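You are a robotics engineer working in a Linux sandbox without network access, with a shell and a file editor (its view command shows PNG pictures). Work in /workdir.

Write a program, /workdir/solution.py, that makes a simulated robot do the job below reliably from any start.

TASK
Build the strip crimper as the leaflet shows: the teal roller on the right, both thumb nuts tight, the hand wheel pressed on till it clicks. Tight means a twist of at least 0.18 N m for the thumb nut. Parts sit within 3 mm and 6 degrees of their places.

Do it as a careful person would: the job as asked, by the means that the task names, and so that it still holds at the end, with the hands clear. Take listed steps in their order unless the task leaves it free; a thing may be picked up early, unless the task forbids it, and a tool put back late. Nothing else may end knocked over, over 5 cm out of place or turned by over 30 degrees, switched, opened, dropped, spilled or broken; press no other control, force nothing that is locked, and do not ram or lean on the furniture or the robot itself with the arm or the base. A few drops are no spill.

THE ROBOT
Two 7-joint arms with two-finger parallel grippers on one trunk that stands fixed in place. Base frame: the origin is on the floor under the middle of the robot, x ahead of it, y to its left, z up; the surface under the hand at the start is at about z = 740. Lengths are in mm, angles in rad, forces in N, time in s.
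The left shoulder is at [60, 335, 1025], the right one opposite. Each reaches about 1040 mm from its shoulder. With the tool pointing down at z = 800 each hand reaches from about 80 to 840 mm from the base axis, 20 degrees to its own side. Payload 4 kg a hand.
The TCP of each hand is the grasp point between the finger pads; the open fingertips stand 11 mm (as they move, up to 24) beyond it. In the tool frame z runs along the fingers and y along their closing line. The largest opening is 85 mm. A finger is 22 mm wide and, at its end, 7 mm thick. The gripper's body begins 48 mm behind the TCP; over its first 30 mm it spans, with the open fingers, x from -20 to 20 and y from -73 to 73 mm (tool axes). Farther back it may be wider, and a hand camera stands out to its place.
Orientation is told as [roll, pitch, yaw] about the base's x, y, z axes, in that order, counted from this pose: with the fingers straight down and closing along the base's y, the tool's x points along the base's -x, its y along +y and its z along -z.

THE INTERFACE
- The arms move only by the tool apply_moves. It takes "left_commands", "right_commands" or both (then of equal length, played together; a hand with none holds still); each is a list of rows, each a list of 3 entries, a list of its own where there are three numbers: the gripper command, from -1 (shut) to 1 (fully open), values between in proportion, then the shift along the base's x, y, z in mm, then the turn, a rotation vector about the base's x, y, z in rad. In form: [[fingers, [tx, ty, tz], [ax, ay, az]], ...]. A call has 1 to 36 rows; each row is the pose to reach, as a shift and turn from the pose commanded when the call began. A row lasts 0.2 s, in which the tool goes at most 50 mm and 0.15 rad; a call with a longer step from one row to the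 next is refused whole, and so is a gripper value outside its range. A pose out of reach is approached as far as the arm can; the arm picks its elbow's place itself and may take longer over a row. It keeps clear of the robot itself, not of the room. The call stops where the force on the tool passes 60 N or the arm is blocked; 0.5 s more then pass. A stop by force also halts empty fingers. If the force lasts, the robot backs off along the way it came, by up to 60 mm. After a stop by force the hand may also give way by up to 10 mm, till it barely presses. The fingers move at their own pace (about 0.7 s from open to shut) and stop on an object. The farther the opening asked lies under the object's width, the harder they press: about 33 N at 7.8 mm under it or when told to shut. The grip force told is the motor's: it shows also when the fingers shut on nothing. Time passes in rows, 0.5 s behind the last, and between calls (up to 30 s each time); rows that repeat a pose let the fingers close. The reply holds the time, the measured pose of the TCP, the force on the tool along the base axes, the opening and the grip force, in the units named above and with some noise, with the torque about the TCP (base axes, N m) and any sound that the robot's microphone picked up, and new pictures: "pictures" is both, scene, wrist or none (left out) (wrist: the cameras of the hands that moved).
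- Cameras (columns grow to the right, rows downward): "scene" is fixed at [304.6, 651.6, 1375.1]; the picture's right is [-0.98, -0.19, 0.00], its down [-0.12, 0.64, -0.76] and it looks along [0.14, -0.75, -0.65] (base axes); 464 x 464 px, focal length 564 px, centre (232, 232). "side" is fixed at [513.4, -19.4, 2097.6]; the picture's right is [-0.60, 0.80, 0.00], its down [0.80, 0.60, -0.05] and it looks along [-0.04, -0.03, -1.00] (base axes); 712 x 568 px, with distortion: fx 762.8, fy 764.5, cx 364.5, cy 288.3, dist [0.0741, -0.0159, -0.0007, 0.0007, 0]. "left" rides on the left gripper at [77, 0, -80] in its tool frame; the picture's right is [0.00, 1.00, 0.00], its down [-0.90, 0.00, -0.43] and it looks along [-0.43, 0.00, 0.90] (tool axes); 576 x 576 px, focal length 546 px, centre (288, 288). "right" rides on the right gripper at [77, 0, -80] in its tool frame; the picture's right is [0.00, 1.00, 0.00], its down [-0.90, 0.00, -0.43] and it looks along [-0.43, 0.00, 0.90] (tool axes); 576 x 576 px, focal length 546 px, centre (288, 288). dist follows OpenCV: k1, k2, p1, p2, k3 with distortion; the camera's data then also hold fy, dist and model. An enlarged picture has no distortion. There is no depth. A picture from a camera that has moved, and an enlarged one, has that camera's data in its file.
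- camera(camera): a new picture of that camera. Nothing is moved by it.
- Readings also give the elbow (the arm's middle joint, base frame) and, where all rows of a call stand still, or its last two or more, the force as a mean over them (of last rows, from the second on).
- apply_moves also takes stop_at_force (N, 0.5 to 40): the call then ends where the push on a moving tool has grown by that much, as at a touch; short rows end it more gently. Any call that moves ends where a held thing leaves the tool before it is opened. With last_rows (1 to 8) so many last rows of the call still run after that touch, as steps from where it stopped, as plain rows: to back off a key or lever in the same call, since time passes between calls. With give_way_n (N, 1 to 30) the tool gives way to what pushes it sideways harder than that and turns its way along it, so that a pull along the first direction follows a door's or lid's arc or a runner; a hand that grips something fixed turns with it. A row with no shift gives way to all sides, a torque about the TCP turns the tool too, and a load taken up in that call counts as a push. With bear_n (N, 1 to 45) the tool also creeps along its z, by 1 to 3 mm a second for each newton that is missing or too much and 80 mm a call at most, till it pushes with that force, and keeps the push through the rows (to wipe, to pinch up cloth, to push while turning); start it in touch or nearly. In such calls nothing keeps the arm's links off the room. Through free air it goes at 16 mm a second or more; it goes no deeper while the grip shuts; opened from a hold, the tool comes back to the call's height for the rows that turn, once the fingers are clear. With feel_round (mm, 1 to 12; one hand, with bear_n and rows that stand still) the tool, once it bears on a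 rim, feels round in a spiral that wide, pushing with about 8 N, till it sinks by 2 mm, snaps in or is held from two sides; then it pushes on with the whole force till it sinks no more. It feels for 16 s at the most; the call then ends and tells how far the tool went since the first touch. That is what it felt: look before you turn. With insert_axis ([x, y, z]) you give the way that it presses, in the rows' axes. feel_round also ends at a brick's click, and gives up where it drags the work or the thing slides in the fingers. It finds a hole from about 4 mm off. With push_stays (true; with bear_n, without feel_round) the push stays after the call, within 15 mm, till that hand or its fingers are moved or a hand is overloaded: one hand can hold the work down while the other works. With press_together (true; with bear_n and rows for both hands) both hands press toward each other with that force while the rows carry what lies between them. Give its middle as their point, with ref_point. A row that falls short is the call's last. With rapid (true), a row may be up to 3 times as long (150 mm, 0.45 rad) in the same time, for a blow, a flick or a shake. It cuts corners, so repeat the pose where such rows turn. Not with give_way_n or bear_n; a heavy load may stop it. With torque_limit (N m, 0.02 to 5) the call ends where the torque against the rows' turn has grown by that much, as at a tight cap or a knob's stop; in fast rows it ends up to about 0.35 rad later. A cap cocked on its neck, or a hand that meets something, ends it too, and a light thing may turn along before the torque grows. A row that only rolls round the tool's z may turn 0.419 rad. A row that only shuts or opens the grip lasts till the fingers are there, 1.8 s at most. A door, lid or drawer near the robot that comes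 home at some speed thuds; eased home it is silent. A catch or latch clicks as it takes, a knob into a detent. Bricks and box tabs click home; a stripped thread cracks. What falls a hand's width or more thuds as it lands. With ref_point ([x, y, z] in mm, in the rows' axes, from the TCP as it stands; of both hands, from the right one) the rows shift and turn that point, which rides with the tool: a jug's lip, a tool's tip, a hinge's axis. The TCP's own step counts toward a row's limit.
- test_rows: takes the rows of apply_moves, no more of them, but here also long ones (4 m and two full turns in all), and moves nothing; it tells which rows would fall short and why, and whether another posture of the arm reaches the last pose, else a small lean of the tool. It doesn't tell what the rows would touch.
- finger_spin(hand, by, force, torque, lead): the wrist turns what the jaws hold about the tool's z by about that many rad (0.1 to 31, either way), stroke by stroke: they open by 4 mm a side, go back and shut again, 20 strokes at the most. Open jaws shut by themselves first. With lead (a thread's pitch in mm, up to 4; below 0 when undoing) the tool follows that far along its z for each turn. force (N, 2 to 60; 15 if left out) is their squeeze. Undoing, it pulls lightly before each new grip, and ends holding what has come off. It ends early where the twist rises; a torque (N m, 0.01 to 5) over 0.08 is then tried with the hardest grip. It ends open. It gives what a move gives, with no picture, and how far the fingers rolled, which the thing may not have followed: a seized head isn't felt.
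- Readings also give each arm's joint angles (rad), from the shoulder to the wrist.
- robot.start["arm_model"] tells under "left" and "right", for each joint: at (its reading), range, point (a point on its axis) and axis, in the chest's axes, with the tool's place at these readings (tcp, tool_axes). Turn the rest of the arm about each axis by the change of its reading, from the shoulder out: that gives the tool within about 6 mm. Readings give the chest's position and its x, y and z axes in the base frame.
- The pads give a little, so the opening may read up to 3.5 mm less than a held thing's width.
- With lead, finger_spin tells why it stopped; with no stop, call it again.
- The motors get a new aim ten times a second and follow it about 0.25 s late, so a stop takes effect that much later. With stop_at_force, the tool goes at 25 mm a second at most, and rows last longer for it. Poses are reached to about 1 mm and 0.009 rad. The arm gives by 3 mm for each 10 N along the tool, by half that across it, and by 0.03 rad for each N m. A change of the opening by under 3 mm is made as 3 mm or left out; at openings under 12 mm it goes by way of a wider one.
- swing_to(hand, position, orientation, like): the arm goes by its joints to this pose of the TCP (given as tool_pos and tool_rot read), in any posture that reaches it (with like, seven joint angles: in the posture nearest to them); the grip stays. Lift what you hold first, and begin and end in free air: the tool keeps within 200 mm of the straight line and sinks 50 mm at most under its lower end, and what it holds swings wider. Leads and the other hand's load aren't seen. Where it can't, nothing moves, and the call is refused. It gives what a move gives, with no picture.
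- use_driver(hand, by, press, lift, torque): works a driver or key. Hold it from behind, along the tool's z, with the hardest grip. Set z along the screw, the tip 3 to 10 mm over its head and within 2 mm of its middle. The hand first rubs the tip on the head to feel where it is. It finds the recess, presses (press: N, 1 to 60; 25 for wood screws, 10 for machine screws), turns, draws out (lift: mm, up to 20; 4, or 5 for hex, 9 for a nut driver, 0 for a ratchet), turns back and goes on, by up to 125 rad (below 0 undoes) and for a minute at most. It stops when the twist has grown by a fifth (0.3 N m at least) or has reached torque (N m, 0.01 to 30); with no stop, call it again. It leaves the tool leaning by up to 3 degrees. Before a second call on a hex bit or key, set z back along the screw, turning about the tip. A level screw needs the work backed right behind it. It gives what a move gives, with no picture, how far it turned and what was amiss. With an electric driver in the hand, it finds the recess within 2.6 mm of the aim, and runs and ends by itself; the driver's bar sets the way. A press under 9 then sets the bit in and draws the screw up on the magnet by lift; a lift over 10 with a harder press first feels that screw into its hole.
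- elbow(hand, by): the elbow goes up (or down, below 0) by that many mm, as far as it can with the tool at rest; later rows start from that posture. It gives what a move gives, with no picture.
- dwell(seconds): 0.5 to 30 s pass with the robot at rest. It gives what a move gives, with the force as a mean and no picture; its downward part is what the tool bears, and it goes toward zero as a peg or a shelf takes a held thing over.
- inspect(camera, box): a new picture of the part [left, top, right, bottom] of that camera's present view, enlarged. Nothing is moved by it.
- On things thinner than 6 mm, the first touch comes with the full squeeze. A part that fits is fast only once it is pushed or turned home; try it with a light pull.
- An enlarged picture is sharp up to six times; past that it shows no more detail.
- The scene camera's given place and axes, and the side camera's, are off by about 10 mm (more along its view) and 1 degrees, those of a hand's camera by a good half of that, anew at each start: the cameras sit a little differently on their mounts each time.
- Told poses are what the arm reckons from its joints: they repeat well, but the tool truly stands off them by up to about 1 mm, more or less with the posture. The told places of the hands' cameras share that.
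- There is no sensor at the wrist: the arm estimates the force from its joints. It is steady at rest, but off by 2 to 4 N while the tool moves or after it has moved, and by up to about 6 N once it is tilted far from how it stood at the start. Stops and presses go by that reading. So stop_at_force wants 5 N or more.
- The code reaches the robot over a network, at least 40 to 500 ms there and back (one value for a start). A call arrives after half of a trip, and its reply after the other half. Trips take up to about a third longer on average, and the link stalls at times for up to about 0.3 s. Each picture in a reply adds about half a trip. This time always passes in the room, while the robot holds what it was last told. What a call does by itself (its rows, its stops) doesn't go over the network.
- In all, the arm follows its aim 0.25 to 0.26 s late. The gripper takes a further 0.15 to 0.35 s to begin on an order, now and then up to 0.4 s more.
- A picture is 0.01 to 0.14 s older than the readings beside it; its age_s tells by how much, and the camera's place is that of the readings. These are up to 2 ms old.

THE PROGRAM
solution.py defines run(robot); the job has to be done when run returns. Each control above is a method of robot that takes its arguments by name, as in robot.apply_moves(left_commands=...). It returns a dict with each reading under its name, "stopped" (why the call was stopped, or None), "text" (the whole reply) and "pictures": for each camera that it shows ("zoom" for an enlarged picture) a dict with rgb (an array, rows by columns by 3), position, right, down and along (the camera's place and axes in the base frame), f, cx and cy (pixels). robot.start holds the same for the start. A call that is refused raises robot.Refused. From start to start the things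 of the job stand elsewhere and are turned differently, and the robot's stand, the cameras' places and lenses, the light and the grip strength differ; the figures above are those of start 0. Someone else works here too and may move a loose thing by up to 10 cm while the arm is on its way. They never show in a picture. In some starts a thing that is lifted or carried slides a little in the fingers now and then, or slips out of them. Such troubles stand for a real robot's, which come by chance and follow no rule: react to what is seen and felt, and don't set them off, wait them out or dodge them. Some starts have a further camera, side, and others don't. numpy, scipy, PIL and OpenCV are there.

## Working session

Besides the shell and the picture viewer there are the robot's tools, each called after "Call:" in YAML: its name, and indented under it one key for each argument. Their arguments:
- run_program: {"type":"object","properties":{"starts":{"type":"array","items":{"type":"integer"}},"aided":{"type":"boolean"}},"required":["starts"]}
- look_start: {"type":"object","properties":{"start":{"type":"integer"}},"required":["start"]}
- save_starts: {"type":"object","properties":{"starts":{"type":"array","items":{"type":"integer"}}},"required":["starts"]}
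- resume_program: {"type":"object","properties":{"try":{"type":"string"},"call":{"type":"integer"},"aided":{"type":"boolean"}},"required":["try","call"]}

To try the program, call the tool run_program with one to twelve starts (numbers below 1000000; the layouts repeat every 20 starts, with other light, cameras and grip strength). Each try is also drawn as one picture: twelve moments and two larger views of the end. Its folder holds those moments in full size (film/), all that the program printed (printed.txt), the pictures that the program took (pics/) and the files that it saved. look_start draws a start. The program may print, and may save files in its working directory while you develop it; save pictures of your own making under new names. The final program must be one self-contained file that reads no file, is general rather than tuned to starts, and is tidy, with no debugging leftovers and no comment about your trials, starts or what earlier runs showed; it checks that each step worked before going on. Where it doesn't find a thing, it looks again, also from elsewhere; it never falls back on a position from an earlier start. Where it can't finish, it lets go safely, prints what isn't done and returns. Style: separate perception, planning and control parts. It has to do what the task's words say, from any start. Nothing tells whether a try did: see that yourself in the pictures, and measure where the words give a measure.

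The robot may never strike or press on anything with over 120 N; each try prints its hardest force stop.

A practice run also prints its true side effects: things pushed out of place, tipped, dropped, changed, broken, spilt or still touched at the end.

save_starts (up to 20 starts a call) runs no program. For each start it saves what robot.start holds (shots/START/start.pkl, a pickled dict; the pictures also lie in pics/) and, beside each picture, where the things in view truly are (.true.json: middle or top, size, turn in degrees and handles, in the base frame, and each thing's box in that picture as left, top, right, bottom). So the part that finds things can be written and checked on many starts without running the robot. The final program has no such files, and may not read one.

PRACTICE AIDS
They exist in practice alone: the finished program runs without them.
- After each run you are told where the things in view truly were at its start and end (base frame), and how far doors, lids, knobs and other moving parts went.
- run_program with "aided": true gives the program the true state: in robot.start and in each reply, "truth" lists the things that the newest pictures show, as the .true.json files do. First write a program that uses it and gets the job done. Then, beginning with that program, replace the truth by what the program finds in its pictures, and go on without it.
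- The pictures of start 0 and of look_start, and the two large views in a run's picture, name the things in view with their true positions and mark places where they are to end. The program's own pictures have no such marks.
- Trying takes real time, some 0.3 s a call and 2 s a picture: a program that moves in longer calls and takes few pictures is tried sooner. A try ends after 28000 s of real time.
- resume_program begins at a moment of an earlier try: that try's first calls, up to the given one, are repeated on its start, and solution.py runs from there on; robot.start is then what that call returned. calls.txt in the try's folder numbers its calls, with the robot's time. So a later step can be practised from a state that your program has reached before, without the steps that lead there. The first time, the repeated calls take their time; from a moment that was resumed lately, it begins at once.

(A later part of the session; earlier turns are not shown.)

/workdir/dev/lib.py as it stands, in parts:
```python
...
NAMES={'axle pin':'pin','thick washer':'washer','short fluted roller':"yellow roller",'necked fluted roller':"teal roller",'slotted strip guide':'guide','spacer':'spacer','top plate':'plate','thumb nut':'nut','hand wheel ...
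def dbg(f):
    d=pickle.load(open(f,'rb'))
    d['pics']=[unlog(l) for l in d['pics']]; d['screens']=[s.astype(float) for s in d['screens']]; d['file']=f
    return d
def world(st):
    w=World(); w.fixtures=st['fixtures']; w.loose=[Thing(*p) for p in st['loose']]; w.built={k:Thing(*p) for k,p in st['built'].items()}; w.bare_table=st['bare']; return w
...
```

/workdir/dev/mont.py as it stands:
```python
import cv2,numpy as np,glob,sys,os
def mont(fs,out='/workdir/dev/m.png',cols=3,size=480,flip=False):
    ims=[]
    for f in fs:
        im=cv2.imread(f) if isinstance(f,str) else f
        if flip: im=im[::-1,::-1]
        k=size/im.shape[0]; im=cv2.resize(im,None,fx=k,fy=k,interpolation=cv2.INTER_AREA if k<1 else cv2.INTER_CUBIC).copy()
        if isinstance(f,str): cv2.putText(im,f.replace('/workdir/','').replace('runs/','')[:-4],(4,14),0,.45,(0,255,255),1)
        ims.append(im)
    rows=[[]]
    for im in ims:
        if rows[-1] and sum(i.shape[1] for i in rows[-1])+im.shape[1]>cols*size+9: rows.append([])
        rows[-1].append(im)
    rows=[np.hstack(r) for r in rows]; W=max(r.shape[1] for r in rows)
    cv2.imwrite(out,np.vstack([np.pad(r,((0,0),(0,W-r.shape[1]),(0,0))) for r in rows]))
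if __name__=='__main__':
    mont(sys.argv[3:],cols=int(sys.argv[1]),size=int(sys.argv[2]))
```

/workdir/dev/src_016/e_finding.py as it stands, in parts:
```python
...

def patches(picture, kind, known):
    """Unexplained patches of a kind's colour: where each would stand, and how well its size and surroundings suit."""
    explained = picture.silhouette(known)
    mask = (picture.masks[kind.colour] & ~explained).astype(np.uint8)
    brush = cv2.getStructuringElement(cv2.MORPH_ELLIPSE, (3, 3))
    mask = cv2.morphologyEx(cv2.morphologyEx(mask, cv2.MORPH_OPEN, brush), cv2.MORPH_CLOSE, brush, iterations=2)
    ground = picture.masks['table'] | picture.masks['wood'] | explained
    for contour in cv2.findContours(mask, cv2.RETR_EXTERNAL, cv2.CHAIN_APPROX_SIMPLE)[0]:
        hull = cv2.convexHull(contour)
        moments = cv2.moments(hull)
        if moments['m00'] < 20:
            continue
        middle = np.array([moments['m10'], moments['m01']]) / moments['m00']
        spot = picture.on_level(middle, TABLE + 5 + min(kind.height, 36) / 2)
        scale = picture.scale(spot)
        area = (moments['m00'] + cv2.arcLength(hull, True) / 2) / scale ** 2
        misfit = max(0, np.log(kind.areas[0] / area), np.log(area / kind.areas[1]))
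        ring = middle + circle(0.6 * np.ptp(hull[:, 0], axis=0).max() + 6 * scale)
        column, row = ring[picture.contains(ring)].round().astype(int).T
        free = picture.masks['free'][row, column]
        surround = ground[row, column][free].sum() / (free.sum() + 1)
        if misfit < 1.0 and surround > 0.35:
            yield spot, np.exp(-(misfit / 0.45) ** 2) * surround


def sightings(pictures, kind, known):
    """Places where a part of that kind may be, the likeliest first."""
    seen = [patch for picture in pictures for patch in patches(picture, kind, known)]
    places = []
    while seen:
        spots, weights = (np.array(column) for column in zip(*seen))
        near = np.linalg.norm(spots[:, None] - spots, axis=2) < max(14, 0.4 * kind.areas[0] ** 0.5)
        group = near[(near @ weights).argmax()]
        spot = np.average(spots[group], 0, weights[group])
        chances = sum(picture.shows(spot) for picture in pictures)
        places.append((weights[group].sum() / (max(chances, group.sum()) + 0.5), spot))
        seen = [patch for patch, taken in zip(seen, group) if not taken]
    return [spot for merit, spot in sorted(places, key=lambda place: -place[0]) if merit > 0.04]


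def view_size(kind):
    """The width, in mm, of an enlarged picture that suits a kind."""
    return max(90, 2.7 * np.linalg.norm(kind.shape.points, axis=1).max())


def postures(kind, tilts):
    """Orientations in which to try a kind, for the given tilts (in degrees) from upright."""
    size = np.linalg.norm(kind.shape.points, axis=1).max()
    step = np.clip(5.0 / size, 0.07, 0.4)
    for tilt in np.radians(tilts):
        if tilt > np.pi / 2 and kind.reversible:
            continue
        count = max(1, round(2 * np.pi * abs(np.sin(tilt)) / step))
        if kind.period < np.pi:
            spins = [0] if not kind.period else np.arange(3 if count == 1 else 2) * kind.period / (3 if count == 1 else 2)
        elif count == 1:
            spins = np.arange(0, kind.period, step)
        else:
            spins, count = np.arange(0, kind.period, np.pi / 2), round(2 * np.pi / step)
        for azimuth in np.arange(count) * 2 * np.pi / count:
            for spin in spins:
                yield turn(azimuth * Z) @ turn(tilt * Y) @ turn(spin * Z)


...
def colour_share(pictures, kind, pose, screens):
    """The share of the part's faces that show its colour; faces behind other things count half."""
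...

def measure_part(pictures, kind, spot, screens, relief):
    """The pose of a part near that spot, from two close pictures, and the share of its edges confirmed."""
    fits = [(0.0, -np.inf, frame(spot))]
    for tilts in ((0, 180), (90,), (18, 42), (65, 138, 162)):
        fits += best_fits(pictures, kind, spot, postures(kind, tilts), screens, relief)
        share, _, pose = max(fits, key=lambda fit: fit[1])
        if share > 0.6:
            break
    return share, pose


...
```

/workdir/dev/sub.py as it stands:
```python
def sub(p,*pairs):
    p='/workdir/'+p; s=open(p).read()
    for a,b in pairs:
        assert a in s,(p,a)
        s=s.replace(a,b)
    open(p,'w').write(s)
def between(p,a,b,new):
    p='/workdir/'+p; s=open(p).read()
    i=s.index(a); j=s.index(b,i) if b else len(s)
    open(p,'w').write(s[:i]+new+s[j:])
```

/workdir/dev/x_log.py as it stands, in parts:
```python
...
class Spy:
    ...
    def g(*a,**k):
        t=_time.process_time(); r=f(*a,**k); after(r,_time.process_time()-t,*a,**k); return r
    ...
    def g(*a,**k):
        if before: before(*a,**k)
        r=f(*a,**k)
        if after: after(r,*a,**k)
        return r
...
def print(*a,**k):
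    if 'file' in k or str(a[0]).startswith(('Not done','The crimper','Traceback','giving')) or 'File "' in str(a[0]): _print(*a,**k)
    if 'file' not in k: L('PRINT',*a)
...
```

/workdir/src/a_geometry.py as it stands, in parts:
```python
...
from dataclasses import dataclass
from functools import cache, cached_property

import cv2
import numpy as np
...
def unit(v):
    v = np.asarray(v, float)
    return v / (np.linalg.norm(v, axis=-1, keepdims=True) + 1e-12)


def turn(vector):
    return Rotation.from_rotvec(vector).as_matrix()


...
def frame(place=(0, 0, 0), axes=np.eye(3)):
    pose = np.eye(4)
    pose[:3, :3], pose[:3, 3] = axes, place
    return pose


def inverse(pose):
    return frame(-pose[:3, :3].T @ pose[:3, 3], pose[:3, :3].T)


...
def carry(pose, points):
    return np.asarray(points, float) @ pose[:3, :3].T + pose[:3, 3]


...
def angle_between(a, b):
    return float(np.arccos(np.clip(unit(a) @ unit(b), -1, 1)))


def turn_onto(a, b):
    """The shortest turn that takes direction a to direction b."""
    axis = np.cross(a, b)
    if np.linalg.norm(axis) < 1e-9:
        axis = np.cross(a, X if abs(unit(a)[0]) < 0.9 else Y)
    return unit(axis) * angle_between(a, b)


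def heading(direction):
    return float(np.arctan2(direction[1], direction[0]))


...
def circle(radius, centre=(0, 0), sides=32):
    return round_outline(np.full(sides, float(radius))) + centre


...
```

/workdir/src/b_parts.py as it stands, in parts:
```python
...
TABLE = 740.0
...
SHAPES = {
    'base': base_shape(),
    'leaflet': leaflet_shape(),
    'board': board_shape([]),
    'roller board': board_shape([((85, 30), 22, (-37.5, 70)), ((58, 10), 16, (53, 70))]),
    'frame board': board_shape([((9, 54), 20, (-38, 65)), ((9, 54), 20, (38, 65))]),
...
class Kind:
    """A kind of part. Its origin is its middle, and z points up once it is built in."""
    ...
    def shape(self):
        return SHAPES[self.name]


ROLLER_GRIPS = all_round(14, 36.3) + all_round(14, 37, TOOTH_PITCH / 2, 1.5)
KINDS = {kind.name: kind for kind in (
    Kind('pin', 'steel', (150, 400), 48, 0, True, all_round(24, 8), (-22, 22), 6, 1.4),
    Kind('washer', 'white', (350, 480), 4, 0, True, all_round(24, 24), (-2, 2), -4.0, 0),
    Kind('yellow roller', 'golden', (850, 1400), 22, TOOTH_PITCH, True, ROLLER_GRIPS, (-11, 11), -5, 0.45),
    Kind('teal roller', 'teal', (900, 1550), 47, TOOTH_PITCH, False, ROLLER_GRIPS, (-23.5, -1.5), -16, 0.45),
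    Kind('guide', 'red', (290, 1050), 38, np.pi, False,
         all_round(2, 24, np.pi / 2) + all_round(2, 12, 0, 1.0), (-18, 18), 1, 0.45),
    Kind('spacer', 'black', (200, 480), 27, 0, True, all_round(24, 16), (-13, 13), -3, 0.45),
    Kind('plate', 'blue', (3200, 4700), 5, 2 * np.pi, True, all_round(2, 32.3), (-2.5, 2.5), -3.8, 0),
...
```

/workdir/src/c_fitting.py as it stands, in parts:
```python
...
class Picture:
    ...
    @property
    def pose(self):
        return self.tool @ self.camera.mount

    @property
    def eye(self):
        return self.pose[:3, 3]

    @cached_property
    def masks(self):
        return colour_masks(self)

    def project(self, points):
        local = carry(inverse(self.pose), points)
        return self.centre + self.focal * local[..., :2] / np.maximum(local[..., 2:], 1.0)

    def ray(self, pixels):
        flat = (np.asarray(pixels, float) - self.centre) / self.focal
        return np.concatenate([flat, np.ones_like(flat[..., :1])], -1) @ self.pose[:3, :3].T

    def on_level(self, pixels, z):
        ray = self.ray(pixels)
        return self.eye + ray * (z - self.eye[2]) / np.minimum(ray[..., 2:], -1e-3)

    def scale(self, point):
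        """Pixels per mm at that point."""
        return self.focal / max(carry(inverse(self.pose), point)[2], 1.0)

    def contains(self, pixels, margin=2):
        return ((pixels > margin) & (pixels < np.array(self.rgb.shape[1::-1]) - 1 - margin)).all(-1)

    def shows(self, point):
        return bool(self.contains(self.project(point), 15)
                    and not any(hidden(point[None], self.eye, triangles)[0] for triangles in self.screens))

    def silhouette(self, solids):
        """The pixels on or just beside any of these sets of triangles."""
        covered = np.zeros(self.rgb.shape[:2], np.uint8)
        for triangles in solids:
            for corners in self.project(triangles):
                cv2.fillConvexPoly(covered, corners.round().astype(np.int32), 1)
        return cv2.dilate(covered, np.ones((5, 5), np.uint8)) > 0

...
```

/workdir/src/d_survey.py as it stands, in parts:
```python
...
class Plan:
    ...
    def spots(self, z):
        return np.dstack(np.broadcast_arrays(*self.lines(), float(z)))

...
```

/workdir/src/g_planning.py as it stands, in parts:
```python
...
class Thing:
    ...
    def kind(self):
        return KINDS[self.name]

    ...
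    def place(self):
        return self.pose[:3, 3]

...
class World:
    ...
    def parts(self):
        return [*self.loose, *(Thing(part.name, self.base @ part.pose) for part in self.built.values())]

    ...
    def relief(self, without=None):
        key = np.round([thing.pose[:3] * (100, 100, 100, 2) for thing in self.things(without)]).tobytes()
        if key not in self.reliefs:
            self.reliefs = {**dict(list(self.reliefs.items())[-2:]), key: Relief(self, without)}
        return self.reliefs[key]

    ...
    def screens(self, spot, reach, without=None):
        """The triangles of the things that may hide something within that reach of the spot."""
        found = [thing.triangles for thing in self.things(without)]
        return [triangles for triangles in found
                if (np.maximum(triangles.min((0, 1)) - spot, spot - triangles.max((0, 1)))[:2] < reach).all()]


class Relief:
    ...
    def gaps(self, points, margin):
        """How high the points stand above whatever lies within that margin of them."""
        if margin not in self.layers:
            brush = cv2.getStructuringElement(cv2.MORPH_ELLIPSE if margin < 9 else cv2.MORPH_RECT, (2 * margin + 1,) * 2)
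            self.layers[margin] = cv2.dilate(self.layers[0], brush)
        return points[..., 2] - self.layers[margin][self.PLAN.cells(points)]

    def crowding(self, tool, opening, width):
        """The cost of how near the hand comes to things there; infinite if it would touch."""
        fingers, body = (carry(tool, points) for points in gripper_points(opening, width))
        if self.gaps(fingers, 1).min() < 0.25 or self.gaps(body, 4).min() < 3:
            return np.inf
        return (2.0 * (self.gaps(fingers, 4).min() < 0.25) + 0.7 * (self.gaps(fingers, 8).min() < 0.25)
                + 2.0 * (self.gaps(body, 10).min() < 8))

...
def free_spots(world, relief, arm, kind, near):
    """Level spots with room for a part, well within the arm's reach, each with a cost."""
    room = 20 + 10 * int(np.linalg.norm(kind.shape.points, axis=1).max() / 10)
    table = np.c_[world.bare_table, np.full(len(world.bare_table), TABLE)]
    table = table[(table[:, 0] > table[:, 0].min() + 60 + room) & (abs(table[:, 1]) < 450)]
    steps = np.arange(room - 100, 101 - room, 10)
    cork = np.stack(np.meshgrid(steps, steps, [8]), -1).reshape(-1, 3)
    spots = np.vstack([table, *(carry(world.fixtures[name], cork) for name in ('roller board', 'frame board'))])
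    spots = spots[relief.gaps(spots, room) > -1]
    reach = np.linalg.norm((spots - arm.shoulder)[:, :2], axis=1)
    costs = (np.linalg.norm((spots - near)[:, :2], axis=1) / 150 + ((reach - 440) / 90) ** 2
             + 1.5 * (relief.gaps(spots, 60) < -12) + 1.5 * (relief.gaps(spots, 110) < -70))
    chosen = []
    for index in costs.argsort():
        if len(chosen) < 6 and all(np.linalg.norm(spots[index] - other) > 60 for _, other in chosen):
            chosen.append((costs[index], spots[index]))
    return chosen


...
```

View /workdir/dev/m.png

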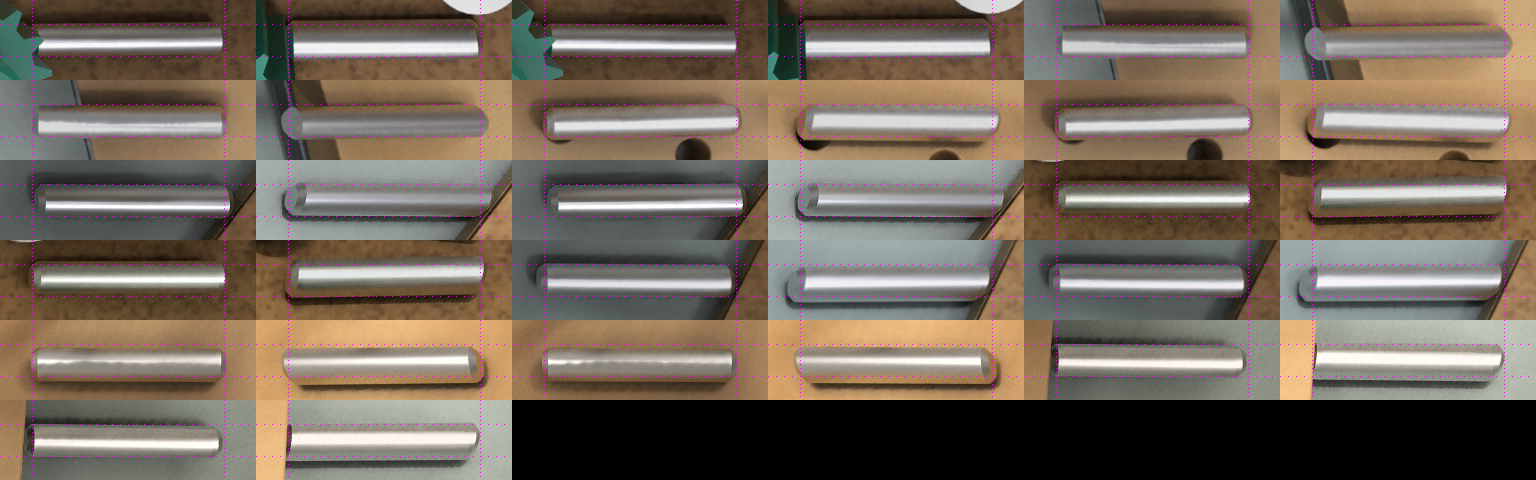

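```bash
cd /workdir/dev; cp -r ../src src_022; cat > e1.py <<'E'
from sub import *
sub('src/c_fitting.py',('''    def project(self, points):
        local = carry(inverse(self.pose), points)
''','''    @cached_property
    def glint(self):
        """How much each pixel outshines what lies a pin's width to either side, from 0 to 1."""
        scale = self.scale(self.on_level(np.array(self.rgb.shape[1::-1]) / 2, TABLE))
        pale = np.log(cv2.GaussianBlur(self.rgb.min(2).astype(np.float32), (0, 0), 0.8) + 10)
        rise = cv2.morphologyEx(pale, cv2.MORPH_TOPHAT, np.ones((2 * int(4.5 * scale) + 1,) * 2, np.uint8))
        rise = cv2.GaussianBlur(rise * self.masks['steel'], (0, 0), 0.7 * scale)
        return rise / (rise + 0.3)

    def project(self, points):
        local = carry(inverse(self.pose), points)
'''))
sub('src/g_planning.py',('''    def crowding(self, tool''','''    def hides(self, points, eye):
        """Which points lie behind something as seen from eye."""
        return np.any([self.gaps(points + way * unit(eye - points), 0) < 0 for way in range(4, 70, 5)], 0)

    def crowding(self, tool'''))
sub('src/e_finding.py',('''def measure_part(''','''def resting_rods(relief, places, yaws):
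    """The middles and directions of pins that lie at those places on whatever is under them."""
    along, slopes = np.linspace(-22, 22, 12), np.tan(np.linspace(-0.8, 0.8, 17))
    level = np.c_[np.cos(yaws), np.sin(yaws), 0 * yaws]
    under = -relief.gaps(places[:, None] + along[:, None] * level[:, None], 0)
    lifts = (under[:, None] - slopes[:, None] * along).max(2) + 4 * np.hypot(slopes, 1)
    return places + lifts.min(1)[:, None] * Z, unit(level + slopes[lifts.argmin(1), None] * Z)


def stripe_score(picture, relief, middles, directions):
    """How well each pin's axis runs along a bright line, with none beside it or beyond its ends."""
    def glint(along, aside):
        points = middles[:, None] + along[:, None] * directions[:, None] + aside * np.cross(Z, directions)[:, None]
        pixels = picture.project(points)
        column, row = np.clip(pixels.round().astype(int), 0, len(picture.rgb) - 1).transpose(2, 0, 1)
        seen = picture.contains(pixels) & picture.masks['free'][row, column] & ~relief.hides(points, picture.eye)
        return np.where(seen, picture.glint[row, column], 0.2).mean(1)

    body = np.linspace(-21, 21, 12)
    return glint(body, 0) - 0.25 * (glint(body[::3], 6) + glint(body[::3], -6) + glint(np.array([-27, -25, 25, 27]), 0))


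def measure_lying_pin(pictures, spot, relief, span):
    """A lying pin mirrors the ground and shows only as a bright line; gives how clear that is, and its pose."""
    yaw, middle = 0.0, spot
    for along, aside, swing, step in ((span, span, np.pi / 2, 2.0), (8, 2, 0.1, 0.5)):
        grid = np.meshgrid(*(np.arange(-reach, reach + 0.01, pace) for reach, pace in
                             ((along, max(step, 1)), (aside, step), (swing, 0.05 * step))))
        ahead, across, swings = (axis.ravel() for axis in grid)
        middles, directions = resting_rods(relief, middle + np.c_[ahead, across, 0 * ahead] @ turn(yaw * Z).T, yaw + swings)
        scores = np.array([stripe_score(picture, relief, middles, directions) for picture in pictures])
        best = (scores.mean(0) + scores.min(0)).argmax()
        middle, yaw = middles[best], heading(directions[best])
    return 1.5 * scores[:, best].mean(), frame(middle, turn(turn_onto(Z, directions[best])))


def measure_part('''))
E
python e1.py; cat > t36.py <<'E'
from lib import *
import time
from multiprocessing import Pool
def one(f):
    d=dbg(f); k=KINDS[d['kind']]; w=world(d['world']); t=d['truth']; c=np.array(t['centre'],float)
    w.loose=[p for p in w.loose if np.linalg.norm(p.place-c)>4]
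    t0=time.process_time(); share,pose=measure_lying_pin(d['pics'],d['start'],w.relief(),18); dt=time.process_time()-t0
    return f,k.name,share,(pose[:3,3]-c)@turn(heading(pose[:,2])*Z),np.degrees(angle_between(pose[:3,2],Z)),t.get('tilt'),dt,pose
if __name__=='__main__':
    F=sorted(glob.glob('/workdir/runs/022_*/d*_data_*.pkl'))
    with Pool(2) as p: R=p.map(one,F)
    for f,n,s,e,a,b,dt,pose in R:
        if n=='pin' or s>0.2: print(f[18:30],n,'%.2f'%s,e.round(1),'tilt %.0f/%s'%(a,b),'%.1fs'%dt)
E
python t36.py
```

```text
start21/d021 pin 1.15 [ 2.1  1.7 -0.8] tilt 90/90 1.2s
start21/d022 pin 1.18 [ 1.7  1.7 -0.8] tilt 90/90 1.1s
start21/d027 pin 0.22 [ 3.6  4.6 12.4] tilt 44/0 1.0s
start21/d028 pin 0.20 [14.7  2.3 24.5] tilt 61/0 0.9s
start21/d033 washer 0.45 [ 5.9 -7.3  2.1] tilt 90/0 0.8s
start21/d038 washer 0.41 [12.3 -7.6  2. ] tilt 90/180 0.9s
start21/d048 teal roller 0.45 [ 18.2  10.5 -16.2] tilt 84/0 0.8s
start21/d064 spacer 0.26 [-3.3  1.6 -4. ] tilt 90/90 1.0s
start21/d069 spacer 0.28 [ 7.1 12.1 31.6] tilt 44/0 1.2s
start24/d021 pin 0.96 [0.8 1.5 0.3] tilt 90/90 1.1s
start24/d022 pin 0.96 [1.4 1.4 0.3] tilt 90/90 1.0s
start24/d027 pin 1.09 [1.  0.4 0.3] tilt 90/90 0.9s
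start24/d028 pin 1.09 [1.  0.6 0.3] tilt 90/90 0.9s
start24/d033 washer 0.40 [-0.1 -6.9  2. ] tilt 90/180 0.9s
start24/d038 washer 0.74 [-14.2  -8.5   5. ] tilt 96/180 0.8s
start24/d059 guide 0.70 [-5.5 22.4 -7.1] tilt 90/0 0.9s
start24/d067 spacer 0.27 [5.5 0.1 0.5] tilt 79/90 1.0s
start27/d022 pin 0.81 [ 2.3 -0.4  0. ] tilt 90/90 0.9s
start27/d023 pin 0.90 [1.9 0.1 0. ] tilt 90/90 1.0s
start27/d028 pin 0.19 [  0.2  24.6 -44. ] tilt 90/0 1.3s
start27/d029 pin 0.18 [  0.6  24.5 -44. ] tilt 90/0 1.3s
start27/d034 washer 0.50 [12.1 -6.3  3.1] tilt 90/0 1.3s
start27/d039 washer 0.46 [11.7 -6.3  3.1] tilt 90/0 1.0s
start27/d056 guide 0.48 [ 13.8  18.7 -31.9] tilt 90/0 0.9s
start27/d061 spacer 0.20 [ 0.8  8.8 -9. ] tilt 90/0 0.9s
start27/d066 spacer 0.49 [-11.    2.5  -1.4] tilt 90/79 0.9s
start27/d076 wheel 0.48 [20.   6.1 -9.9] tilt 90/65 1.0s
start29/d021 pin 1.17 [ 0.8 -1.4 -0.3] tilt 90/90 0.9s
start29/d022 pin 1.17 [ 0.8 -1.1 -0.3] tilt 90/90 0.9s
start29/d027 pin 1.08 [-26.8   7.  -15. ] tilt 90/0 0.9s
start29/d028 pin 1.17 [-27.9   7.2 -15. ] tilt 90/0 0.9s
start29/d033 washer 0.47 [-10.8  -6.1   1.7] tilt 90/180 0.9s
start29/d039 yellow roller 0.27 [ -3.  -27.6  -7.3] tilt 90/0 0.9s
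start29/d050 guide 0.46 [-21.5   8.6  -8.3] tilt 90/90 0.9s
start29/d060 spacer 0.46 [-3.9  1.6 -4.3] tilt 90/90 0.9s
start29/d065 spacer 0.21 [ 5.9  5.2 -4. ] tilt 90/90 0.9s
start29/d070 plate 0.20 [11.1 16.1  7.7] tilt 90/0 0.9s
start29/d075 nut 0.27 [-12.7  12.1 -20.3] tilt 90/180 0.9s
start30/d021 pin 0.42 [ 28.9  -0.5 -22.8] tilt 90/0 1.0s
start30/d022 pin 0.40 [ 20.7  -3.7 -21.6] tilt 90/0 1.2s
start30/d027 pin 1.04 [-0.3  0.7  0. ] tilt 90/90 0.9s
start30/d028 pin 1.04 [-0.5  0.6  0. ] tilt 90/90 0.9s
start30/d033 washer 0.42 [ 7.3 -8.2  2. ] tilt 90/0 0.9s
start30/d038 washer 0.45 [-12.5  -7.6   1.5] tilt 90/180 0.9s
start30/d045 teal roller 0.36 [ 21.   -0.4 -16. ] tilt 84/0 1.0s
start30/d051 guide 0.36 [-25.8 -13.3   1.3] tilt 90/90 0.9s
start30/d058 spacer 0.29 [-9.3  0.5 -5.1] tilt 61/90 0.9s
start30/d063 spacer 0.29 [13.6 10.4 31. ] tilt 44/0 0.9s
start30/d073 nut 0.32 [23.5 -5.3  1.1] tilt 84/0 1.0s
start30/d078 wheel 0.31 [ 20.1 -13.5  37.4] tilt 90/0 1.0s
start31/d021 pin 1.02 [ 1.3 -0.6  0.5] tilt 90/90 0.9s
start31/d022 pin 1.03 [ 0.5 -0.4  0.5] tilt 90/90 1.0s
start31/d027 pin 0.99 [0.4 0.  0. ] tilt 90/90 1.3s
start31/d028 pin 0.98 [-0.1 -0.   0. ] tilt 90/90 1.1s
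start31/d033 washer 0.54 [-10.4   2.5   8.6] tilt 101/0 1.0s
start31/d038 washer 0.82 [-12.7  18.5   7.7] tilt 90/180 1.0s
start31/d054 guide 0.65 [ 10.   16.2 -11.5] tilt 90/75 1.4s
start31/d059 spacer 0.44 [15.4 10.1 -9.6] tilt 96/0 1.3s
```

```bash
cd /workdir/dev; cat > t37.py <<'E'
from lib import *
import time
from multiprocessing import Pool
def load(tf):
    d=dbg(tf.replace('/t0','/s0').replace('/t1','/s1')); T=pickle.load(open(tf,'rb')); w=world(d)
    for n,p in T['done']:
        if not any(q.name==n and np.linalg.norm(q.place-p[:3,3])<4 for q in w.loose): w.loose.append(Thing(n,p))
    for p in d['pics']: p.screens.append(Thing('leaflet',w.fixtures['leaflet']).triangles)
    return d['pics'],w,T['truth']
def one(tf):
    pics,w,truth=load(tf); out=[]
    for part in list(w.loose):
        T=[t for t in truth if NAMES.get(t['name'])==part.name and np.linalg.norm(t['centre']-part.place)<6]
        if not T: out.append((tf[18:30],part.name,'stale',part.place.round(), colour_share(pics,part.kind,part.pose,[]))); continue
        cs=colour_share(pics,part.kind,part.pose,w.screens(part.place,30,part))
        w.loose.remove(part)
        S=SIGHT(pics,part.kind,w); w.loose.append(part)
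        e=[np.linalg.norm((s-part.place)[:2]) for s in S]; r=[i for i,x in enumerate(e) if x<16]
        out.append((tf[18:30],part.name,r[0] if r else None,(S[r[0]]-part.place).round() if r else part.place.round(),len(S),T[0].get('tilt'),round(cs,2)))
    return out
if len(sys.argv)>1: SIGHT=lambda p,k,w:[s for s in sightings(p,k,[q.triangles for q in w.parts()]) if w.relief().gaps(s,0)>-120]
else: SIGHT=lambda p,k,w:sightings(p,k,w.parts(),w.relief())
if __name__=='__main__':
    with Pool(2) as p: R=sum(p.map(one,sorted(glob.glob('/workdir/runs/022_*/t[0-9]*.pkl'))),[])
    for r in R:
        if r[2]!=0 or np.linalg.norm(r[3])>12 or r[-1]<0.3: print(*r)
    print(len(R),'first',sum(r[2]==0 for r in R),'none',sum(r[2] is None for r in R),'mean list',np.mean([r[4] for r in R if r[2]!='stale']))
E
time python t37.py old
```

```text
start21/t050 plate 0 [  4. -13. -15.] 1 0 0.82
start21/t050 spacer 2 [ 2. -1. -4.] 10 0 0.4
start21/t050 pin None [399.  70. 787.] 30 0 0.28
start21/t050 washer 0 [  5.  -0. -18.] 1 0 0.83
start21/t050 teal roller 0 [  3.  -2. -23.] 1 0 0.78
start24/t050 plate 0 [  5.   0. -15.] 1 0 0.77
start24/t050 pin 8 [-1. -1. -5.] 21 90 0.84
start24/t050 pin 3 [ 1. -1. -5.] 21 90 0.27
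start24/t050 washer stale [503. 157. 741.] 0.0
start24/t050 washer stale [513. 135. 741.] 0.0
start24/t050 yellow roller None [497. 156. 755.] 0 0 0.25
start24/t050 teal roller 0 [  4.  14. -26.] 2 0 0.69
start24/t086 pin 17 [-2.  2. -5.] 21 90 0.66
start24/t086 pin stale [482.  16. 768.] 0.0
start24/t086 washer stale [503. 157. 741.] 0.0
start24/t086 washer stale [513. 135. 741.] 0.0
start24/t086 yellow roller None [497. 156. 755.] 1 0 0.23
start24/t086 teal roller 0 [  4.  13. -26.] 2 0 0.7
start24/t086 guide 0 [  3.   1. -20.] 1 0 0.85
start24/t086 spacer 1 [-2.  1. 10.] 16 90 0.83
start24/t086 plate 0 [  6.   4. -17.] 1 2 0.84
start24/t086 nut 1 [ 12.  -2. -19.] 2 0 0.59
start24/t086 wheel 0 [  5.  -1. -23.] 1 51 0.92
start27/t047 plate 0 [  7.   1. -15.] 1 0 0.86
start27/t047 nut 1 [-3. -2.  5.] 2 0 0.23
start27/t047 pin 1 [-5.  2. 19.] 9 90 0.13
start27/t047 pin None [586.  34. 788.] 11 0 0.18
start27/t047 washer 0 [ 11.  -1. -19.] 3 0 0.77
start27/t047 washer 0 [ 11.   1. -19.] 3 0 0.72
start27/t078 nut 1 [-1. -2.  5.] 2 0 0.21
start27/t078 pin 0 [-4.  2. 19.] 12 90 0.14
start27/t078 pin None [586.  34. 788.] 14 0 0.2
start27/t078 washer 0 [ 11.  -1. -19.] 3 0 0.77
start27/t078 washer None [573. -40. 766.] 3 0 0.24
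start27/t078 guide 0 [  9.  -1. -20.] 1 0 0.76
start27/t078 spacer stale [583. -53. 775.] 0.0
start27/t078 plate 1 [  5. -13.  -8.] 2 11 0.9
start27/t078 wheel 0 [  8.  -1. -23.] 1 65 0.89
start29/t046 plate 0 [  8.  -0. -15.] 1 0 0.85
start29/t046 pin 1 [-1. -5. 14.] 14 90 0.15
start29/t046 pin None [595. 215. 772.] 14 0 0.1
start29/t046 washer 0 [ 11.   1. -19.] 2 180 0.66
start29/t046 yellow roller 0 [ 10.  -0. -19.] 1 0 0.92
start29/t087 pin 2 [-2. -5. 14.] 14 90 0.16
start29/t087 pin None [595. 215. 772.] 14 0 0.11
start29/t087 washer stale [554.  51. 766.] 0.0
start29/t087 yellow roller 0 [ 10.  -0. -19.] 1 0 0.89
start29/t087 guide 0 [ 13.   4. -13.] 1 90 0.4
start29/t087 guide 0 [-11.  -4.  18.] 1 90 0.85
start29/t087 spacer 1 [  8.  -2. -14.] 11 90 0.49
start29/t087 spacer stale [ 519. -104.  748.] 0.0
start29/t087 plate 0 [ -6. -11.   5.] 1 0 0.81
start29/t087 nut 0 [ 10.   1. -19.] 1 180 0.38
start30/t047 plate 0 [  5.  -7. -15.] 1 0 0.86
start30/t047 pin None [545. 162. 785.] 12 0 0.11
start30/t047 pin 0 [-7.  2. 19.] 12 90 0.25
start30/t047 washer 0 [  8.  -2. -18.] 1 180 0.78
start30/t080 pin None [545. 162. 785.] 15 0 0.1
start30/t080 pin 0 [-6.  3. 19.] 15 90 0.25
start30/t080 washer 0 [  8.  -2. -18.] 1 180 0.77
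start30/t080 guide 0 [-10.   2.  17.] 2 90 0.87
start30/t080 spacer 0 [  2.  -1. -14.] 12 90 0.76
start30/t080 spacer 0 [  5.  -6. -19.] 11 0 0.48
start30/t080 plate 0 [  7.   2. -17.] 2 2 0.8
start30/t080 nut 0 [ 13.  -3. -19.] 2 0 0.43
start30/t080 wheel 0 [  8.  -5. -19.] 1 0 0.96
start31/t045 plate 0 [  8.   3. -15.] 1 0 0.82
start31/t045 pin 1 [ -8. -11.  22.] 26 90 0.59
start31/t045 washer 0 [  7.   1. -19.] 2 0 0.74
start31/t081 pin stale [475.  75. 768.] 0.026395516291604647
start31/t081 pin None [515. 135. 741.] 17 90 0.62
start31/t081 washer None [490.  49. 766.] 1 0 0.22
start31/t081 guide 0 [-9. -3. 17.] 1 90 0.92
start31/t081 guide 1 [ -3. -14. -17.] 2 75 0.76
start31/t081 spacer stale [488.  44. 781.] 0.04806481418436965
start31/t081 plate 0 [ 10.   4. -24.] 2 4 0.75
start31/t081 wheel 0 [ -2.   1. -24.] 1 26 0.9
141 first 104 none 12 mean list 5.00763358778626
real	0m25.989s
user	0m43.743s
sys	0m3.302s
```

```bash
cd /workdir/dev; cat > e2.py <<'E'
from sub import *
between('src/e_finding.py','def patches(','    places = []','''def patches(picture, kind, parts, relief):
    """Unexplained patches of a kind's colour: where each would rest, and how well its size and surroundings suit."""
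    alike = picture.silhouette([part.triangles for part in parts if part.kind.colour == kind.colour])
    known = picture.silhouette([part.triangles for part in parts])
    mask = (picture.glint > 0.3 if kind.colour == 'steel' else picture.masks[kind.colour]) & ~alike
    brush = cv2.getStructuringElement(cv2.MORPH_ELLIPSE, (3, 3))
    mask = cv2.morphologyEx(cv2.morphologyEx(mask.astype(np.uint8), cv2.MORPH_OPEN, brush), cv2.MORPH_CLOSE, brush, iterations=2)
    ground = picture.masks['table'] | picture.masks['wood'] | known
    for contour in cv2.findContours(mask, cv2.RETR_EXTERNAL, cv2.CHAIN_APPROX_SIMPLE)[0]:
        hull = cv2.convexHull(contour)
        moments = cv2.moments(hull)
        if moments['m00'] < 20:
            continue
        middle = np.array([moments['m10'], moments['m01']]) / moments['m00']
        spot = relief.meeting(picture.eye, picture.ray(middle), kind.resting_height)
        scale = picture.scale(spot)
        area = (moments['m00'] + cv2.arcLength(hull, True) / 2) / scale ** 2
        radius = cv2.minEnclosingCircle(hull)[1] / scale
        misfit = max(0, *np.log([kind.areas[0] / area, area / kind.areas[1], 0.65 * kind.radius / radius, 0.8 * radius / kind.radius]))
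        ring = middle + circle((1.1 * radius + 6) * scale)
        column, row = ring[picture.contains(ring)].round().astype(int).T
        free = picture.masks['free'][row, column]
        surround = ground[row, column][free].sum() / (free.sum() + 1)
        if misfit < 1.0 and surround > 0.35 and spot[2] < TABLE + 100:
            yield spot, np.exp(-(misfit / 0.45) ** 2) * surround * (0.5 if known[int(middle[1]), int(middle[0])] else 1)


def sightings(pictures, kind, parts, relief):
    """Places where a part of that kind may be, the likeliest first."""
    seen = [patch for picture in pictures for patch in patches(picture, kind, parts, relief)]
''')
sub('src/e_finding.py',('near = np.linalg.norm(spots[:, None] - spots, axis=2)','near = np.linalg.norm((spots[:, None] - spots)[..., :2], axis=2)'),
 ('return max(90, 2.7 * np.linalg.norm(kind.shape.points, axis=1).max())','return max(90, 2.7 * kind.radius)'),
 ('''    size = np.linalg.norm(kind.shape.points, axis=1).max()
    step = np.clip(5.0 / size, 0.07, 0.4)''','''    step = np.clip(5.0 / kind.radius, 0.07, 0.4)'''))
sub('src/b_parts.py',('''        return SHAPES[self.name]
''','''        return SHAPES[self.name]

    @property
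    def radius(self):
        """The radius of the ball round it."""
        return np.linalg.norm(self.shape.points, axis=1).max()

    @property
    def resting_height(self):
        """About how high its middle is when it lies on something."""
        return abs(self.shape.points).max(0).min() + 2
'''),("Kind('pin', 'steel', (150, 400)","Kind('pin', 'steel', (130, 350)"))
sub('src/g_planning.py',('int(np.linalg.norm(kind.shape.points, axis=1).max() / 10)','int(kind.radius / 10)'),
('''    def hides(self''','''    def meeting(self, eye, ray, height):
        """The first point of a downward ray that comes within that height of what is under it."""
        points = eye + np.outer(np.arange(TABLE + 120, TABLE - 2, -2) - eye[2], ray / min(ray[2], -1e-3))
        return points[(self.gaps(points, 0) < height + 1).argmax()]

    def hides(self'''))
E
python e2.py; time python t37.py
```

```text
start21/t050 plate 0 [  3. -12. -11.] 1 0 0.82
start21/t050 guide 0 [ -4.   1. -12.] 1 0 0.91
start21/t050 guide 0 [  1.   7. -11.] 1 0 0.76
start21/t050 spacer 1 [ 3. -1. -5.] 9 0 0.4
start21/t050 pin None [399.  70. 787.] 5 0 0.28
start24/t050 guide 0 [  3.   7. -10.] 1 0 0.56
start24/t050 guide 0 [  1.   6. -15.] 1 0 0.55
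start24/t050 pin 0 [-1.  0.  2.] 3 90 0.27
start24/t050 washer stale [503. 157. 741.] 0.0
start24/t050 washer stale [513. 135. 741.] 0.0
start24/t050 yellow roller 0 [-2. -9. 11.] 1 0 0.25
start24/t086 pin 1 [-1.  0.  2.] 7 90 0.66
start24/t086 pin stale [482.  16. 768.] 0.0
start24/t086 washer stale [503. 157. 741.] 0.0
start24/t086 washer stale [513. 135. 741.] 0.0
start24/t086 yellow roller 1 [-2. -9. 10.] 2 0 0.23
start24/t086 spacer 1 [-0. -0.  1.] 16 90 0.83
start24/t086 plate 0 [  7.   4. -20.] 1 2 0.84
start24/t086 nut 1 [-0.  1.  9.] 2 0 0.59
start27/t047 plate 0 [  5.   2. -11.] 1 0 0.86
start27/t047 guide 0 [  6.   6. -11.] 1 0 0.5
start27/t047 guide 0 [  5.   5. -11.] 1 0 0.79
start27/t047 nut 1 [-2. -3.  1.] 2 0 0.23
start27/t047 pin 0 [1. 2. 2.] 7 90 0.13
start27/t047 pin None [586.  34. 788.] 7 0 0.18
start27/t078 nut 1 [-1. -3.  1.] 2 0 0.21
start27/t078 pin 0 [1. 2. 2.] 7 90 0.14
start27/t078 pin None [586.  34. 788.] 7 0 0.2
start27/t078 washer 0 [1. 6. 4.] 3 0 0.24
start27/t078 guide 0 [  6.  -1. -11.] 1 0 0.76
start27/t078 spacer stale [583. -53. 775.] 0.0
start29/t046 plate 0 [  6.   0. -11.] 1 0 0.85
start29/t046 guide 0 [  7.   4. -10.] 1 0 0.53
start29/t046 guide 0 [ 13.   6. -11.] 1 0 0.92
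start29/t046 spacer 0 [  9.  -4. -11.] 9 0 0.56
start29/t046 pin 0 [ 3. -3.  5.] 4 90 0.15
start29/t046 pin None [595. 215. 772.] 4 0 0.1
start29/t087 pin 0 [ 3. -3.  5.] 7 90 0.16
start29/t087 pin None [595. 215. 772.] 7 0 0.11
start29/t087 washer stale [554.  51. 766.] 0.0
start29/t087 spacer 1 [ 1. -1.  2.] 11 90 0.49
start29/t087 spacer stale [ 519. -104.  748.] 0.0
start30/t047 plate 0 [  3.  -6. -10.] 1 0 0.86
start30/t047 guide 0 [  4.   2. -13.] 1 0 0.46
start30/t047 pin None [545. 162. 785.] 4 0 0.11
start30/t047 pin 0 [-2. -1.  2.] 4 90 0.25
start30/t080 pin None [545. 162. 785.] 6 0 0.1
start30/t080 pin 0 [-2. -1.  2.] 6 90 0.25
start30/t080 spacer 0 [  7.  -7. -23.] 11 0 0.48
start30/t080 plate 0 [  9.   1. -21.] 1 2 0.8
start31/t045 guide 0 [  8.   1. -11.] 1 0 0.86
start31/t045 guide 0 [  4.   7. -11.] 1 0 0.54
start31/t045 pin 5 [ 9. 11.  7.] 6 90 0.59
start31/t081 pin stale [475.  75. 768.] 0.026395516291604647
start31/t081 pin 6 [10.  7.  9.] 8 90 0.62
start31/t081 washer None [490.  49. 766.] 3 0 0.22
start31/t081 spacer stale [488.  44. 781.] 0.04806481418436965
141 first 113 none 8 mean list 3.2061068702290076
real	0m22.588s
user	0m38.384s
sys	0m1.684s
```

```bash
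cd /workdir/dev; cat > t38.py <<'E'
from t37 import *
rows=[]
for tf,c in (('022_start21/t050',(399,70,812)),('022_start27/t047',(586,34,812)),('022_start29/t046',(595,215,796)),('022_start30/t047',(545,162,809)),('022_start31/t045',(515,136,744))):
    pics,w,T=load('/workdir/runs/'+tf+'.pkl'); c=np.array(c,float); r=[];g=[]
    for p in pics:
        if p.shows(c) and len(r)<10:
            u=tuple(p.project(c))
            r.append(cv2.resize(cv2.getRectSubPix(np.ascontiguousarray(p.rgb[:,:,::-1]),(100,100),u),(140,140)))
            g.append(cv2.cvtColor(cv2.resize(cv2.getRectSubPix(np.clip(p.glint*400,0,255).astype(np.uint8),(100,100),u),(140,140)),cv2.COLOR_GRAY2BGR))
    rows+=[np.hstack(x+[0*x[0]]*(10-len(x))) for x in (r,g)]
cv2.imwrite('m.png',np.vstack(rows))
E
python t38.py
```

```text
(no output)
```

View /workdir/dev/m.png

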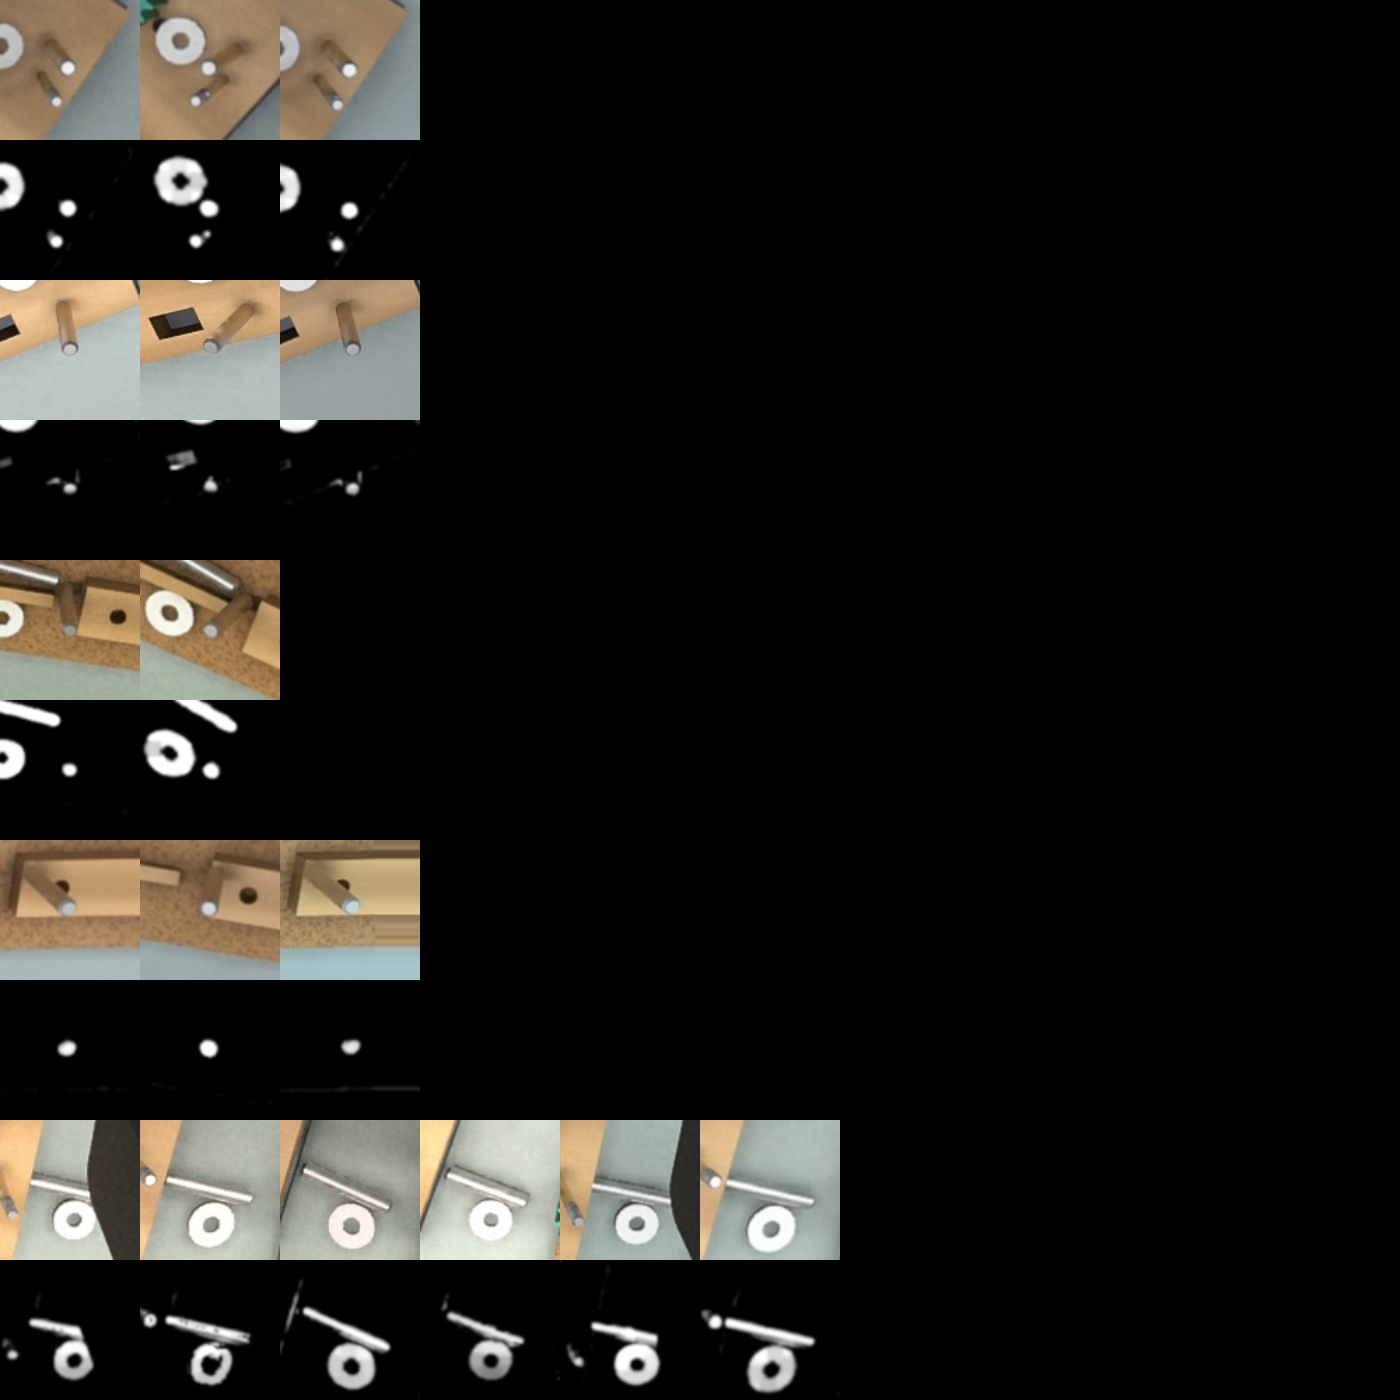

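```bash
cd /workdir/dev; cat > e3.py <<'E'
from sub import *
between('src/e_finding.py','def patches(','    places = []','''def blobs(mask):
    """The middle, area and radius, in pixels, of each patch of a mask."""
    brush = cv2.getStructuringElement(cv2.MORPH_ELLIPSE, (3, 3))
    mask = cv2.morphologyEx(mask.astype(np.uint8), cv2.MORPH_OPEN, brush)
    mask = cv2.morphologyEx(mask, cv2.MORPH_CLOSE, brush, iterations=2)
    for contour in cv2.findContours(mask, cv2.RETR_EXTERNAL, cv2.CHAIN_APPROX_SIMPLE)[0]:
        hull = cv2.convexHull(contour)
        moments = cv2.moments(hull)
        if moments['m00'] >= 20:
            yield (np.array([moments['m10'], moments['m01']]) / moments['m00'],
                   moments['m00'] + cv2.arcLength(hull, True) / 2, cv2.minEnclosingCircle(hull)[1])


def patches(picture, kind, parts, relief):
    """Unexplained patches of a kind's colour: where each would rest, and how well its size and surroundings suit."""
    known = picture.silhouette([part.triangles for part in parts])
    alike = picture.silhouette([part.triangles for part in parts if part.kind.colour == kind.colour])
    mask = (picture.glint > 0.3) & ~known if kind.colour == 'steel' else picture.masks[kind.colour] & ~alike
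    ground = picture.masks['table'] | picture.masks['wood'] | known
    for (middle, area, radius), (least, most, size, height) in product(blobs(mask), kind.looks):
        spot = relief.meeting(picture.eye, picture.ray(middle), height)
        scale = picture.scale(spot)
        misfit = max(0, *np.log([least * scale ** 2 / area, area / (most * scale ** 2),
                                 0.65 * size * scale / radius, 0.8 * radius / (size * scale)]))
        ring = middle + circle(1.1 * radius + 6 * scale)
        column, row = ring[picture.contains(ring)].round().astype(int).T
        free = picture.masks['free'][row, column]
        surround = ground[row, column][free].sum() / (free.sum() + 1)
        if misfit < 1.0 and surround > 0.35 and spot[2] < TABLE + 100:
            yield (spot - max(0, height - kind.height / 2) * Z,
                   np.exp(-(misfit / 0.45) ** 2) * surround * (0.5 if known[int(middle[1]), int(middle[0])] else 1))


def sightings(pictures, kind, parts, relief):
    """Places where a part of that kind may be, the likeliest first."""
    seen = [patch for picture in pictures for patch in patches(picture, kind, parts, relief)]
''')
between('src/b_parts.py','    def resting_height(self)','\n\nROLLER_GRIPS','''    def looks(self):
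        """Ways in which it shows from above: least and greatest area, radius, and height over what it rests on."""
        whole = (*self.areas, self.radius, abs(self.shape.points).max(0).min() + 3)
        return [whole, (25, 70, 4, self.height)] if self.name == 'pin' else [whole]
''')
sub('src/a_geometry.py',('from functools import cache, cached_property\n','from functools import cache, cached_property\nfrom itertools import product\n'))
E
python e3.py; time python t37.py | grep -v "plate 0\|guide 0\|stale"
```

```text
start21/t050 spacer 1 [ 2. -1. -3.] 9 0 0.4
start21/t050 pin 2 [1. 2. 1.] 9 90 0.68
start21/t050 pin 1 [-0. -0.  1.] 9 0 0.28
start24/t050 pin 1 [-1.  0.  4.] 10 90 0.84
start24/t050 pin 0 [-1.  0.  4.] 7 90 0.27
start24/t050 yellow roller 0 [-2. -9.  8.] 1 0 0.25
start24/t086 pin 1 [-1.  0.  4.] 15 90 0.66
start24/t086 yellow roller 1 [-2. -9.  7.] 2 0 0.23
start24/t086 spacer 1 [-0. -0.  1.] 16 90 0.83
start24/t086 nut 1 [-1.  1.  8.] 2 0 0.59
start27/t047 nut 1 [-3. -3.  0.] 2 0 0.23
start27/t047 pin 0 [1. 2. 2.] 20 90 0.13
start27/t047 pin 2 [-2.  0.  2.] 25 0 0.18
start27/t078 nut 1 [-1. -2.  0.] 2 0 0.21
start27/t078 pin 0 [1. 2. 2.] 19 90 0.14
start27/t078 pin 1 [-2.  0.  2.] 24 0 0.2
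start27/t078 washer 0 [1. 6. 1.] 3 0 0.24
start29/t046 spacer 0 [  9.  -4. -11.] 9 0 0.56
start29/t046 pin 1 [ 3. -3.  5.] 13 90 0.15
start29/t046 pin 0 [ 0.  0. -0.] 14 0 0.1
start29/t087 pin 0 [ 3. -3.  5.] 18 90 0.16
start29/t087 pin 0 [ 0. -0. -0.] 20 0 0.11
start29/t087 spacer 1 [ 1. -1.  2.] 11 90 0.49
start30/t047 pin 0 [-0. -0. -1.] 12 0 0.11
start30/t047 pin 0 [-2. -1.  2.] 8 90 0.25
start30/t080 pin 0 [-0. -0. -1.] 16 0 0.1
start30/t080 pin 0 [-2. -1.  2.] 11 90 0.25
start30/t080 spacer 0 [  7.  -7. -23.] 11 0 0.48
start31/t081 spacer 1 [5. 2. 2.] 7 90 0.86
start31/t081 washer None [490.  49. 766.] 3 0 0.22
141 first 115 none 1 mean list 4.419847328244275
real	0m30.292s
user	0m48.066s
sys	0m6.717s
```

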